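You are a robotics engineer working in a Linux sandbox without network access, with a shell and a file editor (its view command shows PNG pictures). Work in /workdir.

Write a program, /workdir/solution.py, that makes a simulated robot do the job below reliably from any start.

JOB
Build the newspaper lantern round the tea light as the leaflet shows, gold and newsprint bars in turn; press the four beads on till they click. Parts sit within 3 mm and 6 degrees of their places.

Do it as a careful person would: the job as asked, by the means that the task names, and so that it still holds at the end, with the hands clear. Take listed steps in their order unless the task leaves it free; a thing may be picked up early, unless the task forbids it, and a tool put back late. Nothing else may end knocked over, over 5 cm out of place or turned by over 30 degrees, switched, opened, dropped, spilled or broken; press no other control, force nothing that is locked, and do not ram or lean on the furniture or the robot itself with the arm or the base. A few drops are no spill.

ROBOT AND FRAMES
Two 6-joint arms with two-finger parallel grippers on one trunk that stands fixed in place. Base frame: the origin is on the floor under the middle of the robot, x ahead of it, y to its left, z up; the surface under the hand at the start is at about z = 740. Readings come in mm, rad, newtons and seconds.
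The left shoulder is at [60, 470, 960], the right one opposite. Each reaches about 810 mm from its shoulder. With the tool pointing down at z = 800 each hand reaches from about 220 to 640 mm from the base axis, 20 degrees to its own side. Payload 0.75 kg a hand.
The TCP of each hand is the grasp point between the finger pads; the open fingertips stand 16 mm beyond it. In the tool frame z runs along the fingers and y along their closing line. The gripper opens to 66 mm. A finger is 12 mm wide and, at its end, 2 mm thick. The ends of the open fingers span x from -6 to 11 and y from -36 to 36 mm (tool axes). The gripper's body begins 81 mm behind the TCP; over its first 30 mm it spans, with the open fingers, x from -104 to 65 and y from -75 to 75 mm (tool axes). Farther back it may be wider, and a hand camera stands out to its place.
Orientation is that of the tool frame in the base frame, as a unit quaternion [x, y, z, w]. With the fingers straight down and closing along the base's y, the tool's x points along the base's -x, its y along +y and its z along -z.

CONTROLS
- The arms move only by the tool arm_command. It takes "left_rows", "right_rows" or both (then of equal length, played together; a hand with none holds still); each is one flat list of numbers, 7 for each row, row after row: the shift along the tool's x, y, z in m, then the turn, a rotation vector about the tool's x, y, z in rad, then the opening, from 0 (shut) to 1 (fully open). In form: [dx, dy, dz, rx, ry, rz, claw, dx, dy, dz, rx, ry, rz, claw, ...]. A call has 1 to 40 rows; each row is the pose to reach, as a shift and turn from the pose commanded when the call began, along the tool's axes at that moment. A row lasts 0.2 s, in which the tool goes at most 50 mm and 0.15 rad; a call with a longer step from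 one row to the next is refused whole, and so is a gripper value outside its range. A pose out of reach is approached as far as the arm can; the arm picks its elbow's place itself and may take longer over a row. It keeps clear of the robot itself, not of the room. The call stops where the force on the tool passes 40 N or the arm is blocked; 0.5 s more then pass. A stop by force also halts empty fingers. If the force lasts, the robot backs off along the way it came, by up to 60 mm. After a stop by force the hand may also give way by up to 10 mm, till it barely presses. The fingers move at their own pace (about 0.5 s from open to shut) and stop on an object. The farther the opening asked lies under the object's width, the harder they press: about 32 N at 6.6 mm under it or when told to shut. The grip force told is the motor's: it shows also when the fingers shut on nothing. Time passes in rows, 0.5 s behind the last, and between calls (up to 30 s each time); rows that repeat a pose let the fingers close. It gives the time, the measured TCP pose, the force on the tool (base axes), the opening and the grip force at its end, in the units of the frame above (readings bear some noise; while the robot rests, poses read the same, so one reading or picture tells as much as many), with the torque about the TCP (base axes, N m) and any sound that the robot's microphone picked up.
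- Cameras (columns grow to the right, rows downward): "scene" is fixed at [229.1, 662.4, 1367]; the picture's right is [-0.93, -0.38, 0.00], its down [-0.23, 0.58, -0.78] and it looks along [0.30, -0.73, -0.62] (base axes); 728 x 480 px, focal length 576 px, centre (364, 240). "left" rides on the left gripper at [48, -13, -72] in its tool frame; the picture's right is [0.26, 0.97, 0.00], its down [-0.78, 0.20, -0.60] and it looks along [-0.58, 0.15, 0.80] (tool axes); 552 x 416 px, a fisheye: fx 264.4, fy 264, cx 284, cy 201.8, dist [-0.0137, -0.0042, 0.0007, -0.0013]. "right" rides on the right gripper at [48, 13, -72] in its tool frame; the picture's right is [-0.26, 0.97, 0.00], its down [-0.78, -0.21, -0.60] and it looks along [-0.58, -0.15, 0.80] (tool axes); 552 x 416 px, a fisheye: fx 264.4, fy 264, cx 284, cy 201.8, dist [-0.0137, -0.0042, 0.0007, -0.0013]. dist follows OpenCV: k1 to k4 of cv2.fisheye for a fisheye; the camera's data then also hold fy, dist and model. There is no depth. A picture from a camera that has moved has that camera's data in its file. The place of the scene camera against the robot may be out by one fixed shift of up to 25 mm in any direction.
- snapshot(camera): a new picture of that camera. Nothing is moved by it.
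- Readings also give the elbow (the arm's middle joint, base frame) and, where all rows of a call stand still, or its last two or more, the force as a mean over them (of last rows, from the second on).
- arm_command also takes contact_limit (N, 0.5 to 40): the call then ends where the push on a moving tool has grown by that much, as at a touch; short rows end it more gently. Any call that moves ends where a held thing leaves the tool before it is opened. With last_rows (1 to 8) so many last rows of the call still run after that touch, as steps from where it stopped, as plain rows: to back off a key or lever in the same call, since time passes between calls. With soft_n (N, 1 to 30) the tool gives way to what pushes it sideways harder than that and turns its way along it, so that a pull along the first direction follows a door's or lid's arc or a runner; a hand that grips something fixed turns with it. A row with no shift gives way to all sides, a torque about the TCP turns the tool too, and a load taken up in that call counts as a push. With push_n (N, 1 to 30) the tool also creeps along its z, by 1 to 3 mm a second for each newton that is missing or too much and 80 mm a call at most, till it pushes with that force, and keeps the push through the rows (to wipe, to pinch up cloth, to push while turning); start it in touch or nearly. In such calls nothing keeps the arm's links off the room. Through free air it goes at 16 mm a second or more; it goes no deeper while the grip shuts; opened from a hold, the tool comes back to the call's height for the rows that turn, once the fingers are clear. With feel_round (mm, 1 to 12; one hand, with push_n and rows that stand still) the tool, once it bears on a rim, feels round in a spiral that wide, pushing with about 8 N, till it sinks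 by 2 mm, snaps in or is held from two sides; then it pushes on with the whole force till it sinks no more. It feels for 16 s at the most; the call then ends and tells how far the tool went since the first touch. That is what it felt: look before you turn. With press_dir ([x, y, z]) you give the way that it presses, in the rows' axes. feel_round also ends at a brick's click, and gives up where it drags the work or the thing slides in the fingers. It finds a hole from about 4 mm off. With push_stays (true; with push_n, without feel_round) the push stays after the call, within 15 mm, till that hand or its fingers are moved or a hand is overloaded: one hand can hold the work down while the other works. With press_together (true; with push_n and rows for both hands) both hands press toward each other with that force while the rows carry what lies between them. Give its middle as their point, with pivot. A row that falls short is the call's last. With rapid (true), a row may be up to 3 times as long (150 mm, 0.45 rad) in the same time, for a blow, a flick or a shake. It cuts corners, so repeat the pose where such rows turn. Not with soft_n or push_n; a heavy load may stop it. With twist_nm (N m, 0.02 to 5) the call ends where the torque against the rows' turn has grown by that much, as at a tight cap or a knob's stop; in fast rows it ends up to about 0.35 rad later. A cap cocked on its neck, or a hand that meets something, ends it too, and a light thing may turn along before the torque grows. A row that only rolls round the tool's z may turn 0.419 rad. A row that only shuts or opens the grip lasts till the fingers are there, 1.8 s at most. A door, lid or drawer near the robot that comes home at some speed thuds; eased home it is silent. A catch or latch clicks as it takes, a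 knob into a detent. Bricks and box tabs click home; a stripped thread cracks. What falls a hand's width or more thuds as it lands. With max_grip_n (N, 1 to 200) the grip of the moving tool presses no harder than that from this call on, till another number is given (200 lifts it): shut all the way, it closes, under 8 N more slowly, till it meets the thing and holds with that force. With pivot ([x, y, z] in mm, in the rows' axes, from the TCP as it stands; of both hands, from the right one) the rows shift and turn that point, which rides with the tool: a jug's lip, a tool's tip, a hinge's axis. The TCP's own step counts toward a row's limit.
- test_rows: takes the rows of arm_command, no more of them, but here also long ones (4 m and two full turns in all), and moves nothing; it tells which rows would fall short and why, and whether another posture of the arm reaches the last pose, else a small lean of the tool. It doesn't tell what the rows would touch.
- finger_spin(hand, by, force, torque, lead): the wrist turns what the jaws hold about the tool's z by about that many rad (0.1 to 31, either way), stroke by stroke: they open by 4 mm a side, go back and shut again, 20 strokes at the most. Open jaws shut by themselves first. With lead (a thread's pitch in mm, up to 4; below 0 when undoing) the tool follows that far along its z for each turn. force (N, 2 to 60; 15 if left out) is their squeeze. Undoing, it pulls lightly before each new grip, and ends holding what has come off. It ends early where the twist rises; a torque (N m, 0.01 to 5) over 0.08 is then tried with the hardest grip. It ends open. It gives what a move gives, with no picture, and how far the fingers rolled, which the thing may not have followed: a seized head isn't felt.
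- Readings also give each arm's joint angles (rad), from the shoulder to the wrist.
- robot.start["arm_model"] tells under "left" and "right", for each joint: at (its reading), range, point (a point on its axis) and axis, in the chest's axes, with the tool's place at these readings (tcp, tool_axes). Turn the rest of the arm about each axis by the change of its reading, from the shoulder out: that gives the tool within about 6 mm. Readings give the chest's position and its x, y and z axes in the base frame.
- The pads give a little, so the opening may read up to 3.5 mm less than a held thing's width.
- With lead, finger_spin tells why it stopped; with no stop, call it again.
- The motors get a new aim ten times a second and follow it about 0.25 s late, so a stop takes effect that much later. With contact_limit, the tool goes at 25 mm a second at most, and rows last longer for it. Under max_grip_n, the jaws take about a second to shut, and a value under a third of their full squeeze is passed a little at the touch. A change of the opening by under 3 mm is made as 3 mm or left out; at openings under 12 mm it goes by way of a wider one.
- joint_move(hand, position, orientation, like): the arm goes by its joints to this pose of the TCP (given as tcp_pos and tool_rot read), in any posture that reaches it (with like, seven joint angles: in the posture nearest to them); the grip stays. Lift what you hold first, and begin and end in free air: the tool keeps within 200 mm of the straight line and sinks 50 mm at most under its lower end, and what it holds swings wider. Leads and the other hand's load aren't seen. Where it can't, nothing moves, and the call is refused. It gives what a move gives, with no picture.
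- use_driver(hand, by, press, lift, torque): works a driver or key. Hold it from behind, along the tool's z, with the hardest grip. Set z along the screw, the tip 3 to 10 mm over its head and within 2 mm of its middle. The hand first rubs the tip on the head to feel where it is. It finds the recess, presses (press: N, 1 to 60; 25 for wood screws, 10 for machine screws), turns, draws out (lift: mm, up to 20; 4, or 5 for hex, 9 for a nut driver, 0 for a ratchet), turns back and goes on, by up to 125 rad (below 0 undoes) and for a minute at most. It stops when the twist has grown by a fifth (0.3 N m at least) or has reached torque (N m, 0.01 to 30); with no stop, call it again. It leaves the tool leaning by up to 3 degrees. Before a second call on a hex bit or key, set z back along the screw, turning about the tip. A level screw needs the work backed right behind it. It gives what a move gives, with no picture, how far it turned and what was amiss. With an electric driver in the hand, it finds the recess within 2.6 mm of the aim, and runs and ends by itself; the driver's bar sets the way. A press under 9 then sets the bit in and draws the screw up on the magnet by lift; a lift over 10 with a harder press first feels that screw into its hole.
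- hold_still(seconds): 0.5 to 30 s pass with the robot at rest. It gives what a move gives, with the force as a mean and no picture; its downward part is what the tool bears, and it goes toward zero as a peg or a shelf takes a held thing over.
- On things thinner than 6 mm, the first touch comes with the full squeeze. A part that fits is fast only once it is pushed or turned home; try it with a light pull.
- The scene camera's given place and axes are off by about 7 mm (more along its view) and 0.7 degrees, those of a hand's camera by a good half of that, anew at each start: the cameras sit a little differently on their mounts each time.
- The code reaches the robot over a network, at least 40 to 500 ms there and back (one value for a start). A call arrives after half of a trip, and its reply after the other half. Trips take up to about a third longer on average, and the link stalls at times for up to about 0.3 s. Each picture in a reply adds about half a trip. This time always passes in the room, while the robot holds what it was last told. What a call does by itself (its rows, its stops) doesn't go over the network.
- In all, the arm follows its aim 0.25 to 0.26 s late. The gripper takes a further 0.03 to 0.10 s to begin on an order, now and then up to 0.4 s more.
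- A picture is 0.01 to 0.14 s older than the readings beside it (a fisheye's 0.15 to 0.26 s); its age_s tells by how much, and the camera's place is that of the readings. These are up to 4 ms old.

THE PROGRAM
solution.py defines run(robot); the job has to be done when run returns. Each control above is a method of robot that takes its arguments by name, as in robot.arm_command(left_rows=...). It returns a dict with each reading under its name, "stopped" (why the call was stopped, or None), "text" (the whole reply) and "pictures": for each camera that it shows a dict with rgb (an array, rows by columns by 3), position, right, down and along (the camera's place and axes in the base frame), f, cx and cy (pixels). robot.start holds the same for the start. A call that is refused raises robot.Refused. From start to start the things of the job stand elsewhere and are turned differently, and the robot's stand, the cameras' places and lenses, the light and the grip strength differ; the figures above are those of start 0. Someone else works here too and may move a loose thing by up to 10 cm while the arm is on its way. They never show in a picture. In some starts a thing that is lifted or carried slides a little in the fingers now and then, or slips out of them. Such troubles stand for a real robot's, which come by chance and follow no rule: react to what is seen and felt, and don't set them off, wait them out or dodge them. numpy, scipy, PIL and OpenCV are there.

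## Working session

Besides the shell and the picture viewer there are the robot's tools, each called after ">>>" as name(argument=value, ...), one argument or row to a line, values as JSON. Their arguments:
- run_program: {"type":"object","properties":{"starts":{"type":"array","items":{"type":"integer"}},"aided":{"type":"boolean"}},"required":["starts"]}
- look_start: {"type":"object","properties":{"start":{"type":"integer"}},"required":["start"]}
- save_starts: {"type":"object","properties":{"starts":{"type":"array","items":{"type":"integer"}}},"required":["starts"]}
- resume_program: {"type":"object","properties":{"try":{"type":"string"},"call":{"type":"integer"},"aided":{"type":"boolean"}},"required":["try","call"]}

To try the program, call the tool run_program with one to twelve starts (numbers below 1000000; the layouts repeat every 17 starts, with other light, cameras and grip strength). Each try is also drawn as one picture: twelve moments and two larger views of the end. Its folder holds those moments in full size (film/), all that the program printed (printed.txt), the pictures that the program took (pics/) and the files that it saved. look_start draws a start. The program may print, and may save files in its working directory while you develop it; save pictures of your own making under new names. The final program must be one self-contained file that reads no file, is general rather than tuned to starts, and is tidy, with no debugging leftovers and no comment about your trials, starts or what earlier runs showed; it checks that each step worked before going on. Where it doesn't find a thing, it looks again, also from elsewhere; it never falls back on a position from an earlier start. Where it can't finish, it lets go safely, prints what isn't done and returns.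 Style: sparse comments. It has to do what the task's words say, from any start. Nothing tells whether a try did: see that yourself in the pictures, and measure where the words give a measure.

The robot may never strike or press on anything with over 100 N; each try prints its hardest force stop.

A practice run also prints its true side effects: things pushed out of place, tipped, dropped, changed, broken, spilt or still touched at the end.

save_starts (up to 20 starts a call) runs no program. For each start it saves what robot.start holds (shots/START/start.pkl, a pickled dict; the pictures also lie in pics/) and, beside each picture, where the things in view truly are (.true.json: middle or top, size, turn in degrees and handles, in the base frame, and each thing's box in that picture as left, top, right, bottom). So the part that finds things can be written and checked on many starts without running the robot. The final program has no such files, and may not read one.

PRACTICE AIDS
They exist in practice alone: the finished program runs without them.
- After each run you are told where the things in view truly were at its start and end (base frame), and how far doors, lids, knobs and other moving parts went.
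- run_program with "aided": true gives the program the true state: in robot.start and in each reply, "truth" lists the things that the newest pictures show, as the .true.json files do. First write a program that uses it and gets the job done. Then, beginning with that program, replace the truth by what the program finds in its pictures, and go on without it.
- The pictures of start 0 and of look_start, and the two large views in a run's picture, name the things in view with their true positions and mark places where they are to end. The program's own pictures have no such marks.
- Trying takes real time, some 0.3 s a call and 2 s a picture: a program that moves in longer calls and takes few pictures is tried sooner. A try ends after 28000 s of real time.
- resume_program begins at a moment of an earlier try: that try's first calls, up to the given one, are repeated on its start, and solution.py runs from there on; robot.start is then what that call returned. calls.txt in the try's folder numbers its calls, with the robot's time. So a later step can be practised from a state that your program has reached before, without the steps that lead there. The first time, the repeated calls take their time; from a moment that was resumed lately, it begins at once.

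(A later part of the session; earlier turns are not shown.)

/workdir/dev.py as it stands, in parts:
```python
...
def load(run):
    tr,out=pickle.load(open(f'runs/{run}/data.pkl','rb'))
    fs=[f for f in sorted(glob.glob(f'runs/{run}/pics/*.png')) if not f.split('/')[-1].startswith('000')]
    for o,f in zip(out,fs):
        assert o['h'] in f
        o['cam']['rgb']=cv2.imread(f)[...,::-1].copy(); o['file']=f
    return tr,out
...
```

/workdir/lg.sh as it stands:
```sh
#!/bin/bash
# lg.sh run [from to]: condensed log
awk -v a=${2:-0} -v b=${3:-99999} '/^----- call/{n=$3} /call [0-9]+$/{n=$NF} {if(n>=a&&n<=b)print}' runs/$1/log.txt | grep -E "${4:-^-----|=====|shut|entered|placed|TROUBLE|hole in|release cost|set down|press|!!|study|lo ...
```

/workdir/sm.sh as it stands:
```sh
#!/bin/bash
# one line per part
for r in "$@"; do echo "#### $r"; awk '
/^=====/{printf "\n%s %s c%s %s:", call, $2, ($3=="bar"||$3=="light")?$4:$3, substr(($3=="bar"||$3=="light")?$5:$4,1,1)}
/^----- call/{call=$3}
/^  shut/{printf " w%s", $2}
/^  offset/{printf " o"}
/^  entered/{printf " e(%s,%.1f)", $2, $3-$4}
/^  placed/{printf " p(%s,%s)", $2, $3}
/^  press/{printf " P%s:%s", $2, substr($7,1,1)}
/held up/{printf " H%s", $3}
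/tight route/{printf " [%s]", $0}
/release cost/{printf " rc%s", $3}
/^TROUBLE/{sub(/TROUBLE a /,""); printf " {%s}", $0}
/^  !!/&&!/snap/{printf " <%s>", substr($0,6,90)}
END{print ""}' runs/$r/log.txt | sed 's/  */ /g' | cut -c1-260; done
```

>>> run_program(
  starts=[85,95,100,101],
  aided=true,
)

```text
start 85: the program ran to its end; ended at 1237 s after 517 calls; force stops 0; side effects: none; picture: runs/035_start85/film.png
truly, at the start (base frame, mm): battery tea light middle [367.0, 43.0, 770.0], turned -70.0 degrees; gold bar middle [474.0, 137.0, 759.0], turned 159.0 degrees; gold bar middle [420.0, -28.0, 759.0], turned 85.0 degrees; newsprint bar middle [573.0, 123.0, 759.0], turned 114.0 degrees; newsprint bar middle [413.0, -165.0, 759.0], turned 0.0 degrees; gold bar middle [413.0, 195.0, 759.0], turned 0.0 degrees; gold bar middle [413.0, -115.0, 759.0], turned 0.0 degrees; newsprint bar middle [416.0, 274.0, 757.0], turned 139.0 degrees; newsprint bar middle [413.0, -265.0, 759.0], turned 0.0 degrees; bangle crown middle [541.0, 243.0, 756.0], turned -94.0 degrees; top bead middle [564.0, -287.0, 760.0], turned 38.0 degrees; top bead middle [351.0, -33.0, 760.0], turned 141.0 degrees; top bead middle [621.0, -203.0, 760.0], turned -69.0 degrees; top bead middle [616.0, -151.0, 760.0], turned -47.0 degrees; lantern foot middle [508.0, -10.0, 797.0], turned -90.0 degrees; blue work board middle [488.0, -10.0, 751.0], turned -90.0 degrees
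truly, at the end (base frame, mm): battery tea light middle [507.0, -11.0, 788.0], turned -110.0 degrees; gold bar middle [465.0, -11.0, 777.0], turned 90.0 degrees; gold bar middle [549.0, -10.0, 805.0], turned 90.0 degrees; newsprint bar middle [507.0, 31.0, 791.0], turned -180.0 degrees; newsprint bar middle [508.0, -53.0, 819.0], turned -180.0 degrees; gold bar middle [465.0, -11.0, 805.0], turned 90.0 degrees; gold bar middle [549.0, -10.0, 777.0], turned 90.0 degrees; newsprint bar middle [507.0, 32.0, 819.0], turned 0.0 degrees; newsprint bar middle [508.0, -53.0, 791.0], turned -180.0 degrees; bangle crown middle [508.0, -10.0, 830.0], turned -89.0 degrees; top bead middle [466.0, -52.0, 843.0], turned 25.0 degrees; top bead middle [549.0, 32.0, 843.0], turned -158.0 degrees; top bead middle [465.0, 32.0, 843.0], turned -14.0 degrees; top bead middle [550.0, -52.0, 843.0], turned 9.0 degrees
END ok sim 1237 real 2586 ['bead was set down @464']

start 95: the program ran to its end; ended at 1084 s after 497 calls; force stops 0; side effects: none; picture: runs/035_start95/film.png
truly, at the start (base frame, mm): battery tea light middle [491.0, -217.0, 770.0], turned 28.0 degrees; gold bar middle [302.0, 65.0, 759.0], turned -64.0 degrees; gold bar middle [313.0, -315.0, 759.0], turned 0.0 degrees; newsprint bar middle [300.0, -125.0, 759.0], turned 58.0 degrees; newsprint bar middle [434.0, -350.0, 759.0], turned 94.0 degrees; gold bar middle [408.0, 49.0, 759.0], turned -164.0 degrees; gold bar middle [313.0, -215.0, 759.0], turned 0.0 degrees; newsprint bar middle [329.0, 176.0, 756.0], turned 170.0 degrees; newsprint bar middle [326.0, -369.0, 759.0], turned 16.0 degrees; bangle crown middle [458.0, 169.0, 756.0], turned -164.0 degrees; top bead middle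 [522.0, -366.0, 760.0], turned 168.0 degrees; top bead middle [470.0, -385.0, 760.0], turned -163.0 degrees; top bead middle [388.0, -17.0, 760.0], turned -25.0 degrees; top bead middle [430.0, -271.0, 760.0], turned 107.0 degrees; lantern foot middle [408.0, -110.0, 797.0], turned -90.0 degrees; blue work board middle [388.0, -110.0, 751.0], turned -90.0 degrees
truly, at the end (base frame, mm): battery tea light middle [409.0, -110.0, 788.0], turned 73.0 degrees; gold bar middle [451.0, -110.0, 805.0], turned -90.0 degrees; gold bar middle [367.0, -109.0, 777.0], turned 90.0 degrees; newsprint bar middle [409.0, -151.0, 819.0], turned 0.0 degrees; newsprint bar middle [409.0, -151.0, 791.0], turned 0.0 degrees; gold bar middle [367.0, -109.0, 805.0], turned 90.0 degrees; gold bar middle [450.0, -110.0, 777.0], turned 90.0 degrees; newsprint bar middle [409.0, -68.0, 819.0], turned 0.0 degrees; newsprint bar middle [408.0, -68.0, 791.0], turned 0.0 degrees; bangle crown middle [408.0, -109.0, 830.0], turned -90.0 degrees; top bead middle [450.0, -67.0, 843.0], turned -131.0 degrees; top bead middle [450.0, -151.0, 843.0], turned -115.0 degrees; top bead middle [366.0, -151.0, 843.0], turned 115.0 degrees; top bead middle [366.0, -67.0, 843.0], turned 118.0 degrees; lantern foot middle [408.0, -109.0, 797.0], turned -90.0 degrees; blue work board middle [388.0, -110.0, 751.0], turned -90.0 degrees
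END ok sim 1084 real 2479 []

start 100: the program ran to its end; ended at 1084 s after 519 calls; force stops 0; side effects: none; picture: runs/035_start100/film.png
truly, at the start (base frame, mm): battery tea light middle [605.0, -219.0, 770.0], turned 12.0 degrees; gold bar middle [413.0, 95.0, 759.0], turned 0.0 degrees; gold bar middle [413.0, -215.0, 759.0], turned 0.0 degrees; newsprint bar middle [420.0, 151.0, 759.0], turned 9.0 degrees; newsprint bar middle [412.0, -37.0, 759.0], turned 87.0 degrees; gold bar middle [413.0, 195.0, 759.0], turned 0.0 degrees; gold bar middle [419.0, -144.0, 759.0], turned -174.0 degrees; newsprint bar middle [413.0, 245.0, 759.0], turned 0.0 degrees; newsprint bar middle [413.0, -265.0, 759.0], turned 0.0 degrees; bangle crown middle [581.0, 182.0, 756.0], turned -88.0 degrees; top bead middle [618.0, -85.0, 760.0], turned -167.0 degrees; top bead middle [377.0, -77.0, 760.0], turned -100.0 degrees; top bead middle [406.0, -304.0, 748.0], turned -126.0 degrees; top bead middle [625.0, 79.0, 760.0], turned 46.0 degrees; lantern foot middle [508.0, -10.0, 797.0], turned -90.0 degrees; blue work board middle [488.0, -10.0, 751.0], turned -90.0 degrees
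truly, at the end (base frame, mm): battery tea light middle [508.0, -10.0, 788.0], turned 72.0 degrees; gold bar middle [466.0, -10.0, 777.0], turned -90.0 degrees; gold bar middle [549.0, -10.0, 777.0], turned -90.0 degrees; newsprint bar middle [508.0, 32.0, 819.0], turned -180.0 degrees; newsprint bar middle [508.0, -52.0, 819.0], turned 0.0 degrees; gold bar middle [467.0, -10.0, 805.0], turned 90.0 degrees; gold bar middle [550.0, -10.0, 805.0], turned -90.0 degrees; newsprint bar middle [508.0, 32.0, 791.0], turned 180.0 degrees; newsprint bar middle [507.0, -52.0, 791.0], turned 180.0 degrees; bangle crown middle [509.0, -10.0, 830.0], turned -90.0 degrees; top bead middle [550.0, -52.0, 843.0], turned 123.0 degrees; top bead middle [466.0, 32.0, 843.0], turned -152.0 degrees; top bead middle [466.0, -52.0, 843.0], turned 20.0 degrees; top bead middle [550.0, 32.0, 843.0], turned 40.0 degrees
END ok sim 1084 real 2612 []

start 101: the program ran to its end; ended at 1322 s after 611 calls; force stops 0; side effects: none; picture: runs/035_start101/film.png
truly, at the start (base frame, mm): battery tea light middle [407.0, 117.0, 770.0], turned 20.0 degrees; gold bar middle [557.0, 279.0, 754.0], turned 4.0 degrees; gold bar middle [470.0, -296.0, 757.0], turned 95.0 degrees; newsprint bar middle [412.0, 188.0, 759.0], turned -173.0 degrees; newsprint bar middle [413.0, -165.0, 759.0], turned 0.0 degrees; gold bar middle [380.0, 54.0, 759.0], turned -170.0 degrees; gold bar middle [503.0, -149.0, 759.0], turned -75.0 degrees; newsprint bar middle [407.0, 277.0, 754.0], turned 8.0 degrees; newsprint bar middle [370.0, -292.0, 758.0], turned 140.0 degrees; bangle crown middle [581.0, 134.0, 756.0], turned 72.0 degrees; top bead middle [624.0, -71.0, 760.0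], turned 86.0 degrees; top bead middle [578.0, -122.0, 760.0], turned -67.0 degrees; top bead middle [357.0, -34.0, 760.0], turned -47.0 degrees; top bead middle [552.0, -251.0, 760.0], turned -54.0 degrees; lantern foot middle [508.0, -10.0, 797.0], turned -90.0 degrees; blue work board middle [488.0, -10.0, 751.0], turned -90.0 degrees
truly, at the end (base frame, mm): battery tea light middle [509.0, -10.0, 788.0], turned -131.0 degrees; gold bar middle [551.0, -9.0, 805.0], turned -90.0 degrees; gold bar middle [467.0, -10.0, 805.0], turned 90.0 degrees; newsprint bar middle [509.0, 32.0, 791.0], turned 0.0 degrees; newsprint bar middle [509.0, -51.0, 819.0], turned 180.0 degrees; gold bar middle [551.0, -10.0, 777.0], turned -90.0 degrees; gold bar middle [467.0, -10.0, 777.0], turned -90.0 degrees; newsprint bar middle [508.0, 33.0, 819.0], turned 180.0 degrees; newsprint bar middle [509.0, -51.0, 791.0], turned 0.0 degrees; bangle crown middle [509.0, -9.0, 830.0], turned 90.0 degrees; top bead middle [551.0, 33.0, 843.0], turned 34.0 degrees; top bead middle [551.0, -51.0, 843.0], turned -89.0 degrees; top bead middle [467.0, 33.0, 843.0], turned -61.0 degrees; top bead middle [467.0, -51.0, 843.0], turned -33.0 degrees
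END ok sim 1322 real 2855 ['gold bar is not where it was @196', 'gold bar is not where it was @235', 'gold bar was set down @275']
```

```bash
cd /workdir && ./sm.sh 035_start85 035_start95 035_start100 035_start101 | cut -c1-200
```

```text
#### 035_start85

24 tea c1.5 r: w35.9 rc0.9 o e(1.28,-2.0) p(0.74,-1.05)
54 gold c2.8 l: w4.9 rc1.4 o e(0.51,-10.2) p(1.3,0.56)
79 gold c4.0 r: w4.9 rc1.2 o e(0.95,-8.9) p(0.64,0.0)
104 newsprint c0.8 r: w4.9 rc0.3 o o e(0.85,-9.1) p(0.73,1.41)
134 newsprint c1.4 l: w4.9 rc0.9 o e(0.98,-9.4) p(1.37,1.11)
158 gold c1.1 l: w4.9 rc0.5 o e(0.55,-10.7) p(1.04,0.96)
181 gold c5.3 r: w4.9 rc1.1 [ tight route [ -2.28 275.63]] o e(1.34,-9.2) p(0.96,1.41)
206 newsprint c0.5 r: w4.9 rc0.2 o e(1.21,-9.5) p(1.36,1.11)
230 newsprint c1.8 l: w4.9 rc1.2 o e(0.34,-9.7) p(0.68,1.21)
260 crown c2.9 l: w3.4 rc0.6 o e(0.86,-9.4) p(0.74,0.74)
289 bead c0.4 r: w16.6 rc0.0 o e(0.57,-5.6) p(0.41,3.22) P0:T
337 bead c1.0 r: w16.9 rc1.2 o e(0.71,-4.7) p(0.07,3.82) P0:T
384 bead c1.0 r: w16.9 rc0.8 o e(0.66,-4.9) p(0.42,2.83) P0:T
438 bead c1.1 l: w16.1 rc2.0 {bead was set down}
469 bead c1.1 l: w16.9 rc1.2 o e(0.98,-6.5) p(1.08,2.78) P0:T
#### 035_start95

24 tea c0.1 r: w35.7 rc0.4 o e(0.76,-4.0) p(0.42,0.3)
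46 gold c0.2 r: w4.9 rc0.1 o e(0.64,-9.4) p(1.6,0.29)
72 gold c0.4 r: w4.9 rc0.1 o e(0.27,-8.1) p(0.78,0.75)
99 newsprint c0.4 r: w4.9 rc0.0 o e(0.61,-8.9) p(0.67,1.98)
128 newsprint c1.9 r: w4.9 rc0.0 o e(1.63,-8.1) p(1.2,1.46)
157 gold c0.3 r: w4.9 rc0.0 o e(1.13,-9.0) p(0.91,1.24)
181 gold c1.0 r: w4.9 rc0.0 o e(0.35,-8.6) p(0.58,1.74)
208 newsprint c1.4 r: w4.9 rc0.0 o e(1.33,-7.1) p(0.39,1.19)
235 newsprint c6.6 l: w4.9 rc2.8 o e(1.22,-6.9) p(1.33,2.1)
264 crown c2.8 l: w3.4 rc0.1 o e(1.23,-9.5) p(0.41,0.55)
294 bead c0.4 r: w16.3 rc0.0 [ tight route [ 3.87 -2.16]] o e(0.71,-5.5) p(0.22,3.5) P0:T
340 bead c0.4 r: w16.0 rc0.0 o e(0.6,-5.3) p(0.34,3.35) P0:T
391 bead c0.5 r: w16.3 rc0.3 o e(0.31,-4.5) p(0.62,3.19) P0:T
442 bead c0.6 r: w16.0 rc0.7 o e(1.06,-6.1) p(0.93,3.0) P0:T
#### 035_start100

24 tea c1.5 r: w35.6 rc0.5 o e(0.74,-3.6) p(0.43,2.05)
46 gold c1.8 l: w5.0 rc0.8 o e(0.7,-9.3) p(1.76,0.71)
72 gold c4.1 r: w5.0 rc1.7 o o o e(1.2,-8.3) p(0.47,0.28)
112 newsprint c0.9 r: w5.0 rc0.5 o o e(0.74,-8.7) p(1.14,1.15)
139 newsprint c1.5 l: w5.0 rc1.0 o e(0.93,-10.4) p(1.19,0.99)
164 gold c1.1 l: w5.0 rc0.4 o e(0.77,-10.1) p(0.71,1.1)
188 gold c4.6 r: w5.0 rc1.3 o o e(0.61,-5.2) p(0.61,0.58)
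217 newsprint c0.8 r: w5.0 rc0.1 o e(0.53,-9.8) p(0.38,1.28)
241 newsprint c0.8 l: w5.0 rc0.3 o e(0.3,-10.4) p(1.27,1.23)
268 crown c2.9 l: H1.85 w3.4 rc0.5 o e(0.66,-10.4) p(1.39,1.94)
299 bead c0.7 r: w16.7 rc0.0 o e(1.15,-2.0) e(1.26,-6.2) p(1.27,2.86) P0:T
357 bead c0.9 l: w16.7 rc1.3 o e(0.1,-5.1) p(0.26,3.03) P0:T
404 bead c2.1 r: w16.9 rc0.7 o e(1.29,-0.4) e(0.06,-5.9) p(0.37,2.98) P0:T
465 bead c2.4 l: w16.0 rc1.6 o e(0.16,-2.8) p(0.43,3.1) P0:T
#### 035_start101

24 tea c1.6 l: w35.6 rc0.8 o e(0.74,-3.8) p(0.63,1.06)
47 gold c1.2 r: w5.0 rc0.8 o e(0.88,-10.0) p(1.29,0.85)
72 gold c4.0 r: w5.0 rc1.7 o e(0.2,-8.5) p(1.14,0.79)
101 newsprint c1.3 r: w5.0 rc0.6 o e(1.82,-2.4) e(1.18,-13.9) p(0.75,1.35)
135 newsprint c1.6 l: w5.0 rc1.1 o e(1.53,-0.9) e(1.31,-15.0) p(1.65,1.25)
163 gold c0.8 r: w5.0 rc0.3 o e(0.9,-7.8) p(0.94,0.4) {gold bar is not where it was} {TROUBLE no gold bar is to be seen}
233 gold c8.0 l: {gold bar is not where it was} {TROUBLE no gold bar is to be seen}
263 gold c8.0 l: w11.6 rcinf {gold bar was set down}
280 gold c5.6 l: w5.0 rc2.4 o e(1.4,-9.5) p(1.4,0.87)
303 newsprint c0.7 r: w5.0 rc0.4 o e(1.07,-2.9) p(0.73,0.99)
331 newsprint c5.3 l: w5.0 rc0.2 o e(0.69,-8.9) p(0.45,1.64)
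363 crown c3.2 l: w3.3 rc0.3 o e(1.08,-7.2) p(0.76,0.93)
392 bead c0.4 r: w16.2 rc0.0 o e(1.07,-5.3) p(0.39,2.98) P0:T
442 bead c1.0 r: w16.5 rc0.9 o e(0.82,-5.2) p(0.31,2.53) P0:T
492 bead c0.6 l: w16.5 rc0.2 o e(0.63,-4.4) p(1.06,3.06) P0:T
549 bead c4.9 r: w16.2 rc1.9 o e(1.62,-0.1) e(2.45,-2.2) e(0.56,-5.5) p(0.21,2.85) P0:T
```

```bash
cd /workdir && ./lg.sh 035_start101 163 280 '^-----|=====|shut|TROUBLE|set down|lose|lies gold|study|find|closer|confirm|vantage' | cut -c1-150 | sed -n 4,80p; grep -n "lies gold" runs/035_start101/log.txt | head -5 | cut -c1-170
```

```text
 study gold bar 1.27 [ -39.6 -287.1 5.62 0.16 -0.15 1.63]
 lies gold bar [ -39.6 -286.3 5.79] yaw 95 tilt 11 TRUE [ -38. -286. 5.] yaw 95 tilt 11
===== gold bar 0.8 right 0 [ -39.6 -286.3 5.79 0.17 -0.15 1.65] [ 0. 0. -3.55 0. -0.3 0. ]
 shut 5.0 [-0.86 0.39 0.42 0.01 -0.52 -0.35]
 vantage left 3.94 [0.32 0.62 1.52 1.4 1.21 1.07]
----- call 190 sim 414 real 866
----- call 192 sim 414 real 872
 vantage left 0.53 [-0.05 0.6 1.77 1.2 0.88 1.59]
 vantage left 0.54 [ 0.48 0.84 1. -0.15 1.41 2.11]
 study gold bar 0.3 [ 46.7 300.7 -2. 1.57 -0. -0. ]
 lose TRUE [ 47. 304. -2.] yaw 5 tilt 90
TROUBLE a gold bar is not where it was
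 vantage left 0.44 [0.37 0.6 1.27 0.22 1.08 1.88]
 vantage left 0.44 [0.49 0.47 1.47 0.23 1.34 1.26]
 find gold bar 0.33 [ 38.5 304.5 -5. -0. 0. 0.05]
 vantage left 0.48 [0.5 0.74 1.08 0.45 1.01 1.92]
 vantage left 0.43 [0.72 0.5 1.43 0.3 1.08 1.41]
 find gold bar 0.32 [ 47.2 304. -2. 1.57 0.06 0.06]
 vantage left 0.46 [ 0.46 0.81 1.07 -0.16 1.37 2.1 ]
 vantage left 0.64 [-0.08 0.61 1.77 1.19 0.89 1.57]
 closer 0.49 [ 46.4 304. -2. 1.57 0.06 0.06]
 find gold bar 0.23 [187.5 73.3 -5. -0. 0. 1.36]
 vantage right 0.57 [0.49 0.7 1.16 0.39 0.98 1.85]
 vantage right 0.43 [0.71 0.46 1.5 0.23 1.05 1.35]
 vantage right 0.41 [0.29 0.71 1.08 0.24 1.32 0.98]
 vantage right 0.4 [0.56 0.49 1.45 0.01 1.39 0.54]
 find gold bar 0.32 [ 47.2 304. -2. 1.57 0.06 0.06]
 vantage left 0.51 [-0.08 0.61 1.78 1.2 0.89 1.56]
 vantage left 0.53 [ 0.46 0.81 1.07 -0.16 1.37 2.1 ]
 closer 0.45 [ 46.4 304. -2. 1.57 0.06 0.06]
 find gold bar 0.22 [187.5 73.3 -5. -0. 0. 1.36]
----- call 221 sim 481 real 972
TROUBLE no gold bar is to be seen
 vantage left 0.44 [0.35 0.5 1.44 0.23 1.01 1.85]
 vantage left 0.44 [0.47 0.39 1.62 0.23 1.29 1.23]
 find gold bar 0.32 [ 44. 302. -2. 1.57 0.03 0.03]
 vantage left 0.47 [0.42 0.74 1.1 0.56 1.11 1.84]
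 vantage left 0.42 [0.76 0.53 1.37 0.23 1.23 1.51]
 find gold bar 0.32 [ 46.5 304.5 -2. 1.57 0.06 0.06]
 vantage left 0.45 [ 0.46 0.81 1.08 -0.16 1.37 2.1 ]
 vantage left 0.64 [-0.08 0.6 1.78 1.2 0.89 1.56]
 closer 0.49 [ 46.5 304.5 -2. 1.57 0.06 0.06]
 lies gold bar [ 46.5 304.5 -2. ] yaw 5 tilt 90 TRUE [ 47. 304. -2.] yaw 5 tilt 90
 find gold bar 0.23 [192. 107.1 -5. -0. 0. 1.36]
----- call 233 sim 507 real 1014
===== gold bar 8.0 left 1 [ 46.5 304.5 -2. 1.57 0.06 0.06] [ 0. -4.19 1.63 -1.94 -0. 0. ]
 confirm 0.32 [ 52.3 307.8 -2. 1.57 0.06 0.06]
 lose TRUE [ 47. 304. -2.] yaw 5 tilt 90
TROUBLE a gold bar is not where it was
 vantage left 0.46 [0.22 0.77 1.01 0.44 1.38 0.93]
 vantage left 0.39 [0.55 0.68 1.15 0.11 1.64 0.58]
 find gold bar 0.35 [ 42.5 302.3 -2. 1.57 0.03 0.03]
 vantage left 0.54 [0.5 0.74 1.08 0.45 1.01 1.92]
 vantage left 0.43 [0.72 0.5 1.43 0.3 1.08 1.41]
 find gold bar 0.31 [ 46.3 304.8 -2. 1.57 0.06 0.06]
 vantage right 0.54 [0.49 0.7 1.16 0.39 0.98 1.86]
 vantage right 0.43 [0.71 0.46 1.5 0.23 1.05 1.35]
 vantage right 0.41 [0.29 0.71 1.08 0.24 1.32 0.98]
 vantage right 0.4 [0.56 0.49 1.45 0.01 1.39 0.54]
 find gold bar 0.31 [ 46.3 304.8 -2. 1.57 0.06 0.06]
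----- call 251 sim 549 real 1092
TROUBLE no gold bar is to be seen
 vantage left 0.41 [0.28 0.63 1.23 0.31 1.26 0.99]
 vantage left 0.39 [0.56 0.43 1.55 0.09 1.36 0.58]
 find gold bar 0.35 [ 43.5 302.8 -2. 1.57 0.02 0.02]
 vantage left 0.53 [0.42 0.74 1.1 0.56 1.11 1.84]
 vantage left 0.42 [0.76 0.53 1.37 0.23 1.23 1.51]
 find gold bar 0.37 [ 46. 304.5 -2. 1.57 0.05 0.05]
 vantage left 0.45 [ 0.46 0.81 1.08 -0.16 1.37 2.1 ]
 vantage left 0.64 [-0.08 0.6 1.78 1.2 0.89 1.56]
 closer 0.46 [ 46.8 304.5 -2. 1.57 0.06 0.06]
 lies gold bar [ 46.8 304.5 -2. ] yaw 5 tilt 90 TRUE [ 47. 304. -2.] yaw 5 tilt 90
 find gold bar 0.22 [194.8 110.8 -5. -0. 0. 1.55]
----- call 263 sim 580 real 1132
===== gold bar 8.0 left 1 [ 46.8 304.5 -2. 1.57 0.06 0.06] [ 0. -4.19 1.63 -1.94 -0. 0. ]
 confirm 0.31 [ 52.6 307.8 -2. 1.57 0.06 0.06]
 confirm 0.28 [ 44.3 303.7 -2. 1.57 0.03 0.03]
37:  lies gold bar [  -4. -140.    7.] yaw 105 tilt 0 TRUE [  -5. -139.    7.] yaw -75 tilt 0
39:  lies gold bar [-129.6   63.2    7. ] yaw 11 tilt 0 TRUE [-128.   64.    7.] yaw -170 tilt 0
41:  lies gold bar [ -38.8  -286.3     5.79] yaw 95 tilt 11 TRUE [ -38. -286.    5.] yaw 95 tilt 11
44:  lies gold bar [ 49.2  290.8    1.61] yaw 5 tilt 7 TRUE [ 49. 289.   2.] yaw 4 tilt 16
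149:  lies gold bar [-128.8   64.     7. ] yaw 11 tilt 0 TRUE [-128.   64.    7.] yaw -170 tilt 0
```

```bash
cd /workdir && cat > t63.py <<'E'
# when did loose things move while not held
import pickle,sys,numpy as np
for run in sys.argv[1:]:
    book=pickle.load(open(f'runs/{run}/log.pkl','rb')); known=[]; out=[]
    S=book[0]['S'][:3,3]
    for e in book:
        held=[P[:3,3]+S for name,P,h in e['parts'] if h]
        for t in e['truth']:
            c=np.array(t['centre'])
            if c[2]>772 or 'board' in t['name']: continue
            k=[x for x in known if x['name']==t['name'] and np.linalg.norm(x['c']-c)<24]
            if not k:
                known.append(dict(name=t['name'],c=c,n=e['n'],tilt=t['tilt'])); 
                if e['n']>30: out.append(f"{e['n']} NEW {t['name']} {c-S} t{t['tilt']}")
                continue
            k=min(k,key=lambda x:np.linalg.norm(x['c']-c))
            if np.linalg.norm(k['c']-c)>3.5: out.append(f"{k['n']}-{e['n']} {t['name']} {k['c']-S} t{k['tilt']} -> {c-S} t{t['tilt']}"); k['c']=c; k['tilt']=t['tilt']
            k['n']=e['n']
    print('##',run); print('\n'.join(out))
E
python t63.py 035_start85 035_start95 035_start100 035_start101 034_start72 034_start73 034_start76 | cut -c1-130
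```

```text
## 035_start85
467 NEW top bead [-94.  99.   8.] t0
## 035_start95

## 035_start100

## 035_start101
130-134 gold bar [ 49. 289.   2.] t16 -> [ 47. 304.  -2.] t90
278 NEW gold bar [-98. 123.   7.] t0
## 034_start72
92 NEW gold bar [-71. -94.   7.] t0
109 NEW gold bar [-45. -98.   7.] t0
181 NEW gold bar [ -49. -122.    7.] t0
569 NEW top bead [-95.  98.   8.] t0
## 034_start73
50 NEW top bead [-97.   0.   8.] t0
## 034_start76
253 NEW newsprint bar [-119.  -24.    7.] t0
496 NEW top bead [  -3. -110.    8.] t155
520 NEW top bead [-94. -95.   9.] t79
```

```bash
cd /workdir && ./lg.sh 035_start101 101 140 '.' | cut -c1-150 | grep -v '^ look\|^ fit' | tail -22; sed -n 128,138p runs/035_start101/calls.txt | cut -c1-150; python - <<'E'
import pickle,numpy as np
book=pickle.load(open('/workdir/runs/035_start101/log.pkl','rb'))
for e in book:
    if 124<=e['n']<=140: print(e['n'],e['h'],[np.round(t[:3,3]) for t in e['tools']],[(t['centre'],t['tilt']) for t in e['truth'] if t['name']=='gold bar' and t['centre'][1]>250])
E
```

```text
 foot [ 0.34 0.13 -0.06 -0.01 0.01 0.16] part [ 0.89 -42.42 90.67 0.17 5.79 1.21]
 entered 1.82 56.64 59.0
 [ -0.57 -42.74 83.24] TRUE [ 1. -43. 82.] yaw 0 tilt 1 call 130
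 [ -0.58 -42.75 83.25] TRUE [ 1. -43. 82.] yaw 0 tilt 1 call 130
 [ -0.57 -42.74 83.25] TRUE [ 1. -43. 82.] yaw 0 tilt 1 call 130
 [ -0.58 -42.74 83.24] TRUE [ 1. -43. 82.] yaw 0 tilt 1 call 130
 [ -0.58 -42.75 83.24] TRUE [ 1. -43. 82.] yaw 0 tilt 1 call 130
 [ -0.58 -42.74 83.24] TRUE [ 1. -43. 82.] yaw 0 tilt 1 call 130
 foot [ 0.13 -0.07 0.01 -0.01 -0. 0.08] part [ -0.57 -42.74 83.24 -0.85 0.97 -0.03]
 entered 1.18 45.1 59.0
----- call 133 sim 296 real 611
 [ 0.58 -41.51 40.13] TRUE [ 1. -43. 39.] yaw 0 tilt 0 call 135
 placed 0.75 1.35
----- call 135 sim 296 real 616
===== newsprint bar 1.6 left 0 [-96. 198. 7. -0. 0. 0.12] [ 0. 0. -3.09 0. 0.4 0. ]
 [-96.1 197.95 7.01] TRUE [-96. 198. 7.] yaw -174 tilt 0 call 137
 settle [-0.26 0.56 0.08]
 [-96.11 198.15 7.04] TRUE [-96. 198. 7.] yaw -174 tilt 0 call 140
 there -1.47 2.8 1
 shut 5.0 [ 0.26 0.19 0.05 0.26 -0.02 -0.17]
 release cost 1.1 True
 vantage right 3.03 [ 0.35 0.74 1.35 1.29 1.18 -0.32]
128 287.9 s arm_command
129 288.4 s snapshot
130 289.0 s snapshot
131 291.7 s arm_command
132 293.5 s arm_command
133 295.5 s arm_command
134 296.0 s snapshot
135 296.6 s snapshot
136 302.4 s arm_command
137 303.0 s snapshot
138 304.1 s arm_command
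124 right [array([-17., 106., 139.]), array([  2., -43., 112.])] [([558.0, 279.0, 754.0], 16)]
126 left [array([-17., 105., 139.]), array([  0., -41., 105.])] [([558.0, 279.0, 754.0], 16)]
127 right [array([-17., 105., 139.]), array([  1., -42.,  98.])] [([558.0, 279.0, 754.0], 16)]
129 left [array([-17., 105., 139.]), array([ -2., -43.,  93.])] [([558.0, 279.0, 754.0], 17)]
130 right [array([-17., 105., 139.]), array([ -0., -43.,  93.])] [([558.0, 279.0, 754.0], 17)]
134 left [array([-17., 105., 138.]), array([ -1., -42., 124.])] [([555.0, 294.0, 750.0], 90)]
135 right [array([-17., 105., 138.]), array([  1., -42., 125.])] [([555.0, 294.0, 750.0], 90)]
137 left [array([-85., 199.,  58.]), array([  1., -42., 125.])] [([555.0, 294.0, 750.0], 90)]
140 left [array([-86., 199.,  17.]), array([  1., -42., 125.])] [([555.0, 294.0, 750.0], 90)]
```

```bash
cd /workdir && grep -h "^TROUBLE" runs/02[7-9]*/log.txt runs/03*/log.txt | sort | uniq -c | sort -rn | cut -c1-140; grep -l "slipped" runs/0[23]*/log.txt; grep -h '!!' runs/02[7-9]*/log.txt runs/03*/log.txt | sed 's/^ *!! [0-9]* //' | sort | uniq -c | sort -rn | cut -c1-200 | head
```

```text
     54 TROUBLE a bead was set down
     37 TROUBLE a bead does not go into its place
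     23 TROUBLE the foot does not stand between its pegs
     19 TROUBLE no bead is to be had
     12 TROUBLE a newsprint bar was set down
      9 TROUBLE a newsprint bar is not as it should be in the fingers
      7 TROUBLE a gold bar was set down
      5 TROUBLE a tea light is not home
      4 TROUBLE a gold bar is not where it was
      4 TROUBLE a gold bar is not as it should be in the fingers
      4 TROUBLE a bead is not home
      3 TROUBLE a newsprint bar could not be reached
      2 TROUBLE no gold bar is to be seen
      2 TROUBLE a tea light is not where it was
      2 TROUBLE a gold bar was not caught
      1 TROUBLE stopped in row 9 (right hand): the force on the tool passed its limit at 40 N (the readings are from after the stop); the co
      1 TROUBLE stopped in row 7 (right hand): the force on the tool passed its limit at 40 N (the readings are from after the stop); the co
      1 TROUBLE a pose is out of reach
      1 TROUBLE a newsprint bar does not go into its place
      1 TROUBLE a newsprint bar did not stay in its place
      1 TROUBLE a bead was not caught
      1 TROUBLE a bead slipped from the fingers
      1 TROUBLE a bead is not where it was
      1 TROUBLE a bead could not be reached
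runs/024_start25/log.txt
runs/025_start14/log.txt
runs/034_start79/log.txt
     85 arm_command None ['heard: snap']
      1 arm_command stopped in row 9 (right hand): the force on the tool passed its limit at 40 N (the readings are from after the stop); the commanded pose is now the measured one []
      1 arm_command stopped in row 7 (right hand): the force on the tool passed its limit at 40 N (the readings are from after the stop); the commanded pose is now the measured one []
      1 arm_command stopped in row 4 (right hand): the held thing left the tool; the commanded pose is now the measured one ['heard: thud']
      1 arm_command None ['heard: thud']
```

```bash
cd /workdir && for r in 024_start25 025_start14 034_start79; do echo "## $r"; grep -n -B7 -A9 "slipped" runs/$r/log.txt | grep -v " look \| fit " | sed 's/  */ /g' | cut -c1-170 | head -20; done; grep -n "thud" runs/0*/log.txt | cut -c1-150
```

```text
## 024_start25
665- [-42.11 -41.59 105.83] TRUE [-41. -41. 105.] yaw 1 tilt 4 call 362
666- foot [-0.36 0.02 0.06 -0.01 -0. -0.74] part [ -42.11 -41.59 105.83 -0.12 0.27 -149.32]
667- offset [ 0.82 16.77]
668- !! 363 arm_command stopped in row 7 (right hand): the held thing left the tool; the commanded pose is now the measured one []
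669- lose TRUE [-41. -51. 93.] yaw -168 tilt 6
670:TROUBLE a bead slipped from the fingers
671- !! 364 arm_command stopped in row 1 (right hand): the held thing left the tool; the commanded pose is now the measured one []
672-TROUBLE stopped in row 1 (right hand): the held thing left the tool; the commanded pose is now the measured one
673- vantage right 0.38 [ 1. 0.64 1.22 -0.25 1.45 -0.44]
675- vantage right 0.52 [ 1.21 0.69 1.17 -0.36 1.04 -1.7 ]
677- find bead 0.63 [ -8. -212. 7. 0. 0. 0.]
679- [ -8.78 -212.26 6.58] TRUE [ -10. -211. 8.] yaw -136 tilt 131 call 371
--
1838- [-96.27 -18.01 171.85] TRUE [-97. -32. 160.] yaw -152 tilt 170 call 1048
1839- hole 0.31 0.62
1840- hole in tool [0. 1. 0.] expected [-0. 1. -0.]
1841- release cost 0.7
1842- lose TRUE [-36. -45. 106.] yaw 126 tilt 156
1843:TROUBLE a bead slipped from the fingers
1844- vantage left 0.53 [0.58 0.8 0.94 0.38 1.31 1.3 ]
## 025_start14
247- [-40.16 0.21 29.1 ] TRUE [-41. 1. 25.] yaw 90 tilt 0 call 126
248- placed 2.79 5.49
249- settle [ 6.83 -0.98 16.56]
250- settle [ 3.48 0.56 12.34]
251- lose TRUE [-41. 1. 25.] yaw 90 tilt 0
252:TROUBLE a gold bar slipped from the fingers
253- vantage right 0.39 [ 0.83 0.52 1.4 -0.13 1.34 -0.7 ]
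255- vantage left 0.49 [ 1.15 0.68 1.15 -0.43 1.33 -1.17]
257- find gold bar 0.5 [-40.3 1.3 25. -0. 0. 1.6]
258- vantage right 0.47 [0.44 0.69 1.16 0.32 1.28 1.1 ]
260- vantage left 0.73 [0.68 0.75 1.06 0.24 1.04 2.02]
--
1242- [-41.54 0.81 50.11] TRUE [-40. 1. 47.] yaw 90 tilt 5 call 573
1243- placed 1.73 26.34
1244- settle [ 5.91 -0.97 16.19]
1245- settle [ 2.86 -1. 12.05]
1246- lose TRUE [-40. 2. 38.] yaw 90 tilt 0
1247:TROUBLE a gold bar slipped from the fingers
1248- vantage right 0.39 [ 1.06 0.59 1.32 -0.33 1.45 -0.42]
1250- vantage right 0.5 [ 0.74 0.74 1.01 -0.22 1.29 -1.54]
## 034_start79
1183-TROUBLE the foot does not stand between its pegs
1184------ call 640 sim 1746 real 3157
1187- [ 43.94 -38.65 111.47] TRUE [ 44. -39. 111.] yaw 104 tilt 1 call 641
1188- !! 643 arm_command stopped in row 4 (right hand): the held thing left the tool; the commanded pose is now the measured one ['heard: thud']
1189- lose TRUE [-48. -41. 100.] yaw 157 tilt 5
1190:TROUBLE a bead slipped from the fingers
1191- vantage right 0.5 [0.42 0.65 1.19 0.4 1.27 1.08]
1193- vantage right 0.39 [0.74 0.39 1.56 0.13 1.28 0.71]
1195- find bead 0.65 [-132. -186. 7. 0. 0. 0.]
1197- [-131.77 -186.32 8.54] TRUE [-131. -185. 8.] yaw 6 tilt 131 call 649
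1198- hole 0.62 [ 0.42 -0.58 0.69]
1199- lies bead [-131.77 -186.32 8.54] yaw 62 tilt 135 TRUE [-131. -185. 8.] yaw 6 tilt 131
runs/024_start18/log.txt:1276:  !! 720 arm_command None ['heard: thud, thud']
runs/024_start25/log.txt:1845:  !! 1051 arm_command stopped in row 1 (right hand): the held thing left the tool; the commanded pose is now the measure
runs/024_start25/log.txt:2050:  !! 1171 arm_command None ['heard: thud']
runs/027_start46/log.txt:689:  !! 317 arm_command None ['heard: thud']
runs/034_start79/log.txt:1188:  !! 643 arm_command stopped in row 4 (right hand): the held thing left the tool; the commanded pose is now the measured
```

>>> run_program(
  starts=[91,94,96,97],
  aided=true,
)

```text
start 91: the program ran to its end; ended at 1637 s after 667 calls; force stops 0; side effects: none; picture: runs/036_start91/film.png
truly, at the start (base frame, mm): battery tea light middle [485.0, -176.0, 770.0], turned -15.0 degrees; gold bar middle [359.0, 132.0, 759.0], turned -178.0 degrees; gold bar middle [314.0, -257.0, 759.0], turned -91.0 degrees; newsprint bar middle [363.0, 95.0, 759.0], turned 0.0 degrees; newsprint bar middle [554.0, -57.0, 759.0], turned -76.0 degrees; gold bar middle [599.0, 99.0, 750.0], turned -90.0 degrees; gold bar middle [331.0, -84.0, 759.0], turned -153.0 degrees; newsprint bar middle [511.0, 227.0, 757.0], turned 62.0 degrees; newsprint bar middle [457.0, -347.0, 756.0], turned -164.0 degrees; bangle crown middle [485.0, 90.0, 756.0], turned 7.0 degrees; top bead middle [332.0, -355.0, 748.0], turned -136.0 degrees; top bead middle [441.0, -248.0, 760.0], turned -58.0 degrees; top bead middle [322.0, -174.0, 760.0], turned 110.0 degrees; top bead middle [571.0, -282.0, 760.0], turned 75.0 degrees; lantern foot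 middle [458.0, -60.0, 797.0], turned -90.0 degrees; blue work board middle [438.0, -60.0, 751.0], turned -90.0 degrees
truly, at the end (base frame, mm): battery tea light middle [457.0, -61.0, 788.0], turned 0.0 degrees; gold bar middle [415.0, -60.0, 805.0], turned -90.0 degrees; gold bar middle [499.0, -61.0, 777.0], turned 90.0 degrees; newsprint bar middle [457.0, -19.0, 791.0], turned -180.0 degrees; newsprint bar middle [458.0, -103.0, 819.0], turned -180.0 degrees; gold bar middle [499.0, -61.0, 805.0], turned -90.0 degrees; gold bar middle [416.0, -61.0, 777.0], turned -90.0 degrees; newsprint bar middle [457.0, -19.0, 819.0], turned -180.0 degrees; newsprint bar middle [457.0, -103.0, 791.0], turned 0.0 degrees; bangle crown middle [458.0, -60.0, 830.0], turned 1.0 degrees; top bead middle [499.0, -18.0, 843.0], turned -11.0 degrees; top bead middle [415.0, -19.0, 843.0], turned 64.0 degrees; top bead middle [416.0, -103.0, 843.0], turned 109.0 degrees; top bead middle [500.0, -102.0, 843.0], turned 59.0 degrees; lantern foot middle [457.0, -60.0, 797.0], turned -90.0 degrees; blue work board middle [438.0, -60.0, 751.0], turned -90.0 degrees
END ok sim 1637 real 2993 ['gold bar is not where it was @207', 'gold bar was set down @272', 'gold bar was set down @312', 'newsprint bar was set down @387']

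start 94: the program ran to its end; ended at 1691 s after 779 calls; force stops 0; side effects: none; picture: runs/036_start94/film.png
truly, at the start (base frame, mm): battery tea light middle [518.0, -170.0, 770.0], turned -90.0 degrees; gold bar middle [333.0, -50.0, 759.0], turned 128.0 degrees; gold bar middle [448.0, -266.0, 759.0], turned 179.0 degrees; newsprint bar middle [506.0, 227.0, 756.0], turned 144.0 degrees; newsprint bar middle [394.0, -175.0, 759.0], turned 1.0 degrees; gold bar middle [363.0, 145.0, 759.0], turned 0.0 degrees; gold bar middle [554.0, -72.0, 759.0], turned -83.0 degrees; newsprint bar middle [382.0, 198.0, 759.0], turned 21.0 degrees; newsprint bar middle [353.0, -361.0, 750.0], turned 3.0 degrees; bangle crown middle [484.0, 69.0, 756.0], turned -176.0 degrees; top bead middle [475.0, -160.0, 760.0], turned -12.0 degrees; top bead middle [562.0, -296.0, 760.0], turned -96.0 degrees; top bead middle [526.0, -266.0, 760.0], turned -57.0 degrees; top bead middle [575.0, -257.0, 760.0], turned 147.0 degrees; lantern foot middle [458.0, -60.0, 797.0], turned -90.0 degrees; blue work board middle [438.0, -60.0, 751.0], turned -90.0 degrees
truly, at the end (base frame, mm): battery tea light middle [459.0, -59.0, 788.0], turned -75.0 degrees; gold bar middle [501.0, -59.0, 805.0], turned -90.0 degrees; gold bar middle [418.0, -59.0, 777.0], turned -90.0 degrees; newsprint bar middle [459.0, -18.0, 819.0], turned 0.0 degrees; newsprint bar middle [459.0, -102.0, 819.0], turned -180.0 degrees; gold bar middle [417.0, -60.0, 805.0], turned 90.0 degrees; gold bar middle [501.0, -59.0, 777.0], turned -90.0 degrees; newsprint bar middle [459.0, -17.0, 791.0], turned -180.0 degrees; newsprint bar middle [459.0, -102.0, 791.0], turned -180.0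 degrees; bangle crown middle [459.0, -60.0, 830.0], turned -180.0 degrees; top bead middle [417.0, -18.0, 843.0], turned 15.0 degrees; top bead middle [501.0, -102.0, 843.0], turned -61.0 degrees; top bead middle [417.0, -102.0, 843.0], turned -43.0 degrees; top bead middle [501.0, -18.0, 843.0], turned 136.0 degrees; lantern foot middle [459.0, -60.0, 797.0], turned -90.0 degrees; blue work board middle [439.0, -60.0, 751.0], turned -90.0 degrees
END ok sim 1690 real 3455 ['newsprint bar could not be reached @108', 'newsprint bar could not be reached @149', 'newsprint bar could not be reached @163', 'newsprint bar could not be reached @177', 'newsprint bar was set down @201', 'newsprint bar could not be reached @328', 'newsprint bar could not be reached @342', 'newsprint bar could not be reached @360', 'newsprint bar could not be reached @376', 'newsprint bar could not be reached @390', 'newsprint bar was set down @411', 'newsprint bar was set down @430', 'newsprint bar was set down @448', 'newsprint bar was set down @467']

start 96: the program ran to its end; ended at 1391 s after 594 calls; force stops 0; side effects: none; picture: runs/036_start96/film.png
truly, at the start (base frame, mm): battery tea light middle [334.0, -115.0, 770.0], turned -108.0 degrees; gold bar middle [330.0, -4.0, 759.0], turned 26.0 degrees; gold bar middle [579.0, -355.0, 756.0], turned 101.0 degrees; newsprint bar middle [363.0, 95.0, 759.0], turned 0.0 degrees; newsprint bar middle [363.0, -215.0, 759.0], turned 0.0 degrees; gold bar middle [363.0, 145.0, 759.0], turned 0.0 degrees; gold bar middle [513.0, -161.0, 759.0], turned -173.0 degrees; newsprint bar middle [562.0, -77.0, 759.0], turned -113.0 degrees; newsprint bar middle [330.0, -334.0, 758.0], turned 76.0 degrees; bangle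 crown middle [540.0, 92.0, 756.0], turned 174.0 degrees; top bead middle [615.0, -239.0, 748.0], turned 168.0 degrees; top bead middle [418.0, -320.0, 760.0], turned 130.0 degrees; top bead middle [286.0, -129.0, 748.0], turned -110.0 degrees; top bead middle [409.0, -153.0, 760.0], turned 86.0 degrees; lantern foot middle [458.0, -60.0, 797.0], turned -90.0 degrees; blue work board middle [438.0, -60.0, 751.0], turned -90.0 degrees
truly, at the end (base frame, mm): battery tea light middle [459.0, -60.0, 788.0], turned -50.0 degrees; gold bar middle [417.0, -61.0, 777.0], turned 90.0 degrees; gold bar middle [500.0, -61.0, 805.0], turned 90.0 degrees; newsprint bar middle [459.0, -19.0, 791.0], turned -180.0 degrees; newsprint bar middle [459.0, -102.0, 791.0], turned 0.0 degrees; gold bar middle [416.0, -61.0, 805.0], turned 90.0 degrees; gold bar middle [500.0, -60.0, 777.0], turned -90.0 degrees; newsprint bar middle [458.0, -19.0, 819.0], turned -180.0 degrees; newsprint bar middle [457.0, -103.0, 819.0], turned -180.0 degrees; bangle crown middle [457.0, -61.0, 830.0], turned -180.0 degrees; top bead middle [500.0, -18.0, 843.0], turned -123.0 degrees; top bead middle [416.0, -102.0, 843.0], turned 146.0 degrees; top bead middle [416.0, -18.0, 843.0], turned 147.0 degrees; top bead middle [500.0, -102.0, 843.0], turned 71.0 degrees; lantern foot middle [458.0, -60.0, 797.0], turned -90.0 degrees; blue work board middle [438.0, -60.0, 751.0], turned -90.0 degrees
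END ok sim 1391 real 2974 ['bead was set down @518']

start 97: the program ran to its end; ended at 1328 s after 575 calls; force stops 0; side effects: none; picture: runs/036_start97/film.png
truly, at the start (base frame, mm): battery tea light middle [377.0, 84.0, 770.0], turned -82.0 degrees; gold bar middle [373.0, -27.0, 759.0], turned 93.0 degrees; gold bar middle [307.0, -264.0, 758.0], turned 94.0 degrees; newsprint bar middle [549.0, -21.0, 759.0], turned 81.0 degrees; newsprint bar middle [488.0, -164.0, 759.0], turned 56.0 degrees; gold bar middle [356.0, 264.0, 758.0], turned 142.0 degrees; gold bar middle [329.0, -50.0, 759.0], turned 85.0 degrees; newsprint bar middle [517.0, 284.0, 750.0], turned 179.0 degrees; newsprint bar middle [413.0, -299.0, 756.0], turned -122.0 degrees; bangle crown middle [496.0, 141.0, 756.0], turned 6.0 degrees; top bead middle [494.0, -302.0, 748.0], turned -29.0 degrees; top bead middle [354.0, -300.0, 748.0], turned 116.0 degrees; top bead middle [399.0, -127.0, 760.0], turned -123.0 degrees; top bead middle [548.0, -286.0, 760.0], turned -104.0 degrees; lantern foot middle [458.0, -10.0, 797.0], turned -90.0 degrees; blue work board middle [438.0, -10.0, 751.0], turned -90.0 degrees
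truly, at the end (base frame, mm): battery tea light middle [459.0, -11.0, 788.0], turned -20.0 degrees; gold bar middle [417.0, -11.0, 777.0], turned -90.0 degrees; gold bar middle [501.0, -11.0, 805.0], turned -90.0 degrees; newsprint bar middle [459.0, 31.0, 791.0], turned 0.0 degrees; newsprint bar middle [458.0, -52.0, 791.0], turned 0.0 degrees; gold bar middle [417.0, -11.0, 805.0], turned -90.0 degrees; gold bar middle [501.0, -11.0, 777.0], turned -90.0 degrees; newsprint bar middle [459.0, 31.0, 819.0], turned 0.0 degrees; newsprint bar middle [459.0, -53.0, 819.0], turned 0.0 degrees; bangle crown middle [458.0, -10.0, 830.0], turned 90.0 degrees; top bead middle [417.0, -52.0, 843.0], turned -63.0 degrees; top bead middle [501.0, 31.0, 843.0], turned 110.0 degrees; top bead middle [501.0, -53.0, 843.0], turned 160.0 degrees; top bead middle [417.0, 32.0, 843.0], turned 17.0 degrees
END ok sim 1328 real 2369 ['newsprint bar is not where it was @129', 'newsprint bar is out of reach @268', 'newsprint bar is out of reach @287', 'newsprint bar was set down @324']
```

```bash
cd /workdir && ./sm.sh 036_start91 036_start94 036_start96 036_start97 | grep -v 'c[0-3]\.. [lr]: w[0-9.]* rc[0-2]\.. o e([^)]*) p([^)]*)\( P0:T\)\?$' | cut -c1-200; python t63.py 036_start91 036_start94 036_start96 036_start97
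```

```text
#### 036_start91

205 gold c10.0 l: {gold bar is not where it was} {TROUBLE no gold bar is to be seen}
256 gold c9.9 l: H3.15 w11.7 rcinf {gold bar was set down}
297 gold c14.1 l: H2.22 w11.7 rcinf {gold bar was set down}
373 newsprint c10.3 r: w17.6 rcinf {newsprint bar was set down}
417 crown c3.9 l: H2.75 H2.48 w3.1 rc1.1 o e(1.16,-9.4) p(0.95,1.45)
451 bead c0.4 r: w16.0 rc0.3 o e(2.72,0.3) e(3.14,-0.3) e(2.03,-3.0) p(1.48,2.87) P0:T
#### 036_start94

24 tea c0.2 r: w35.4 rc0.0 o e(0.74,-0.1) e(0.98,-3.4) p(0.59,-0.82)
51 gold c0.1 r: w4.9 rc0.0 [ tight route [12.12 -4.47]] o e(0.57,-9.0) p(1.61,0.12)
99 newsprint c0.4 r: H10.72 {newsprint bar could not be reached}
140 newsprint c0.4 r: H10.98 {newsprint bar could not be reached}
155 newsprint c0.4 r: H10.93 {newsprint bar could not be reached}
169 newsprint c0.4 r: H10.84 {newsprint bar could not be reached}
183 newsprint c8.1 r: w11.6 rcinf {newsprint bar was set down}
319 newsprint c0.4 r: H10.85 {newsprint bar could not be reached}
334 newsprint c0.4 r: H10.5 {newsprint bar could not be reached}
348 newsprint c0.5 r: H10.13 {newsprint bar could not be reached}
366 newsprint c0.7 r: H10.4 {newsprint bar could not be reached}
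382 newsprint c0.6 r: H11.0 {newsprint bar could not be reached}
396 newsprint c0.7 r: w4.9 rc0.0 {newsprint bar was set down}
416 newsprint c0.1 r: w4.9 rc0.0 {newsprint bar was set down}
435 newsprint c0.1 r: w4.9 rc0.0 {newsprint bar was set down}
453 newsprint c0.1 r: w4.9 rc0.0 {newsprint bar was set down}
497 crown c4.0 l: w3.2 rc0.0 o e(0.38,-5.8) p(1.37,1.32)
525 bead c0.4 r: w16.8 rc0.0 o e(4.21,-0.6) {bead does not go into its place} rc0.9 o e(0.49,-1.1) e(0.51,-6.1) p(0.75,2.93) P0:T
651 bead c0.5 r: w16.5 rc0.9 o e(1.81,-0.9) e(0.72,-5.8) p(0.2,2.9) P0:F {bead is not home} p(0.87,1.7) P12:T
725 bead c0.9 r: w15.9 rc0.3 o e(1.92,-1.2) e(0.72,-6.0) p(0.45,2.7) P0:T
#### 036_start96

201 newsprint c0.6 r: w4.8 rc0.2 o o e(2.72,-0.1) e(1.33,-14.8) p(0.68,0.97)
244 newsprint c7.4 r: w4.8 rc0.1 o e(0.34,-9.8) p(0.76,1.37)
361 bead c0.5 r: w16.2 rc0.7 o e(3.05,-0.8) e(0.93,-5.3) p(2.44,4.11) H2.11 P0:T
416 bead c0.7 r: w15.9 rc0.0 o o o e(2.33,0.4) e(0.31,-5.0) p(1.07,3.26) P0:T
480 bead c1.0 r: w16.2 rcinf {bead was set down}
523 bead c1.2 r: w16.2 rc0.2 o e(5.55,1.3) {bead does not go into its place} rc0.7 o e(3.09,0.8) e(2.97,0.4) e(1.04,-6.3) p(0.93,2.79) P0:T
#### 036_start97

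127 newsprint c1.6 l: {newsprint bar is not where it was}
148 newsprint c5.2 r: w4.8 rc1.2 o e(0.63,-9.3) p(0.74,1.24)
174 gold c2.5 l: H1.98 w4.8 rc0.2 o e(1.58,-3.0) p(1.2,0.8)
233 newsprint c0.7 r: w4.8 rc0.2 o o o e(1.42,-9.8) p(0.69,1.36) {newsprint bar is out of reach} {newsprint bar is out of reach}
303 newsprint c11.2 l: H3.57 H3.4 w11.4 rcinf H3.91 {newsprint bar was set down}
## 036_start91
275 NEW gold bar [-88. 122.  10.] t90
305-314 gold bar [-88. 122.  10.] t90 -> [-95. 125.   7.] t0
390 NEW newsprint bar [ -22. -122.    7.] t0
## 036_start94
204 NEW newsprint bar [ -69. -225.    7.] t0
414 NEW newsprint bar [ -67. -150.    7.] t0
## 036_start96
521 NEW top bead [ -93. -100.    9.] t79
## 036_start97
327 NEW newsprint bar [-72. 171.   7.] t0
```

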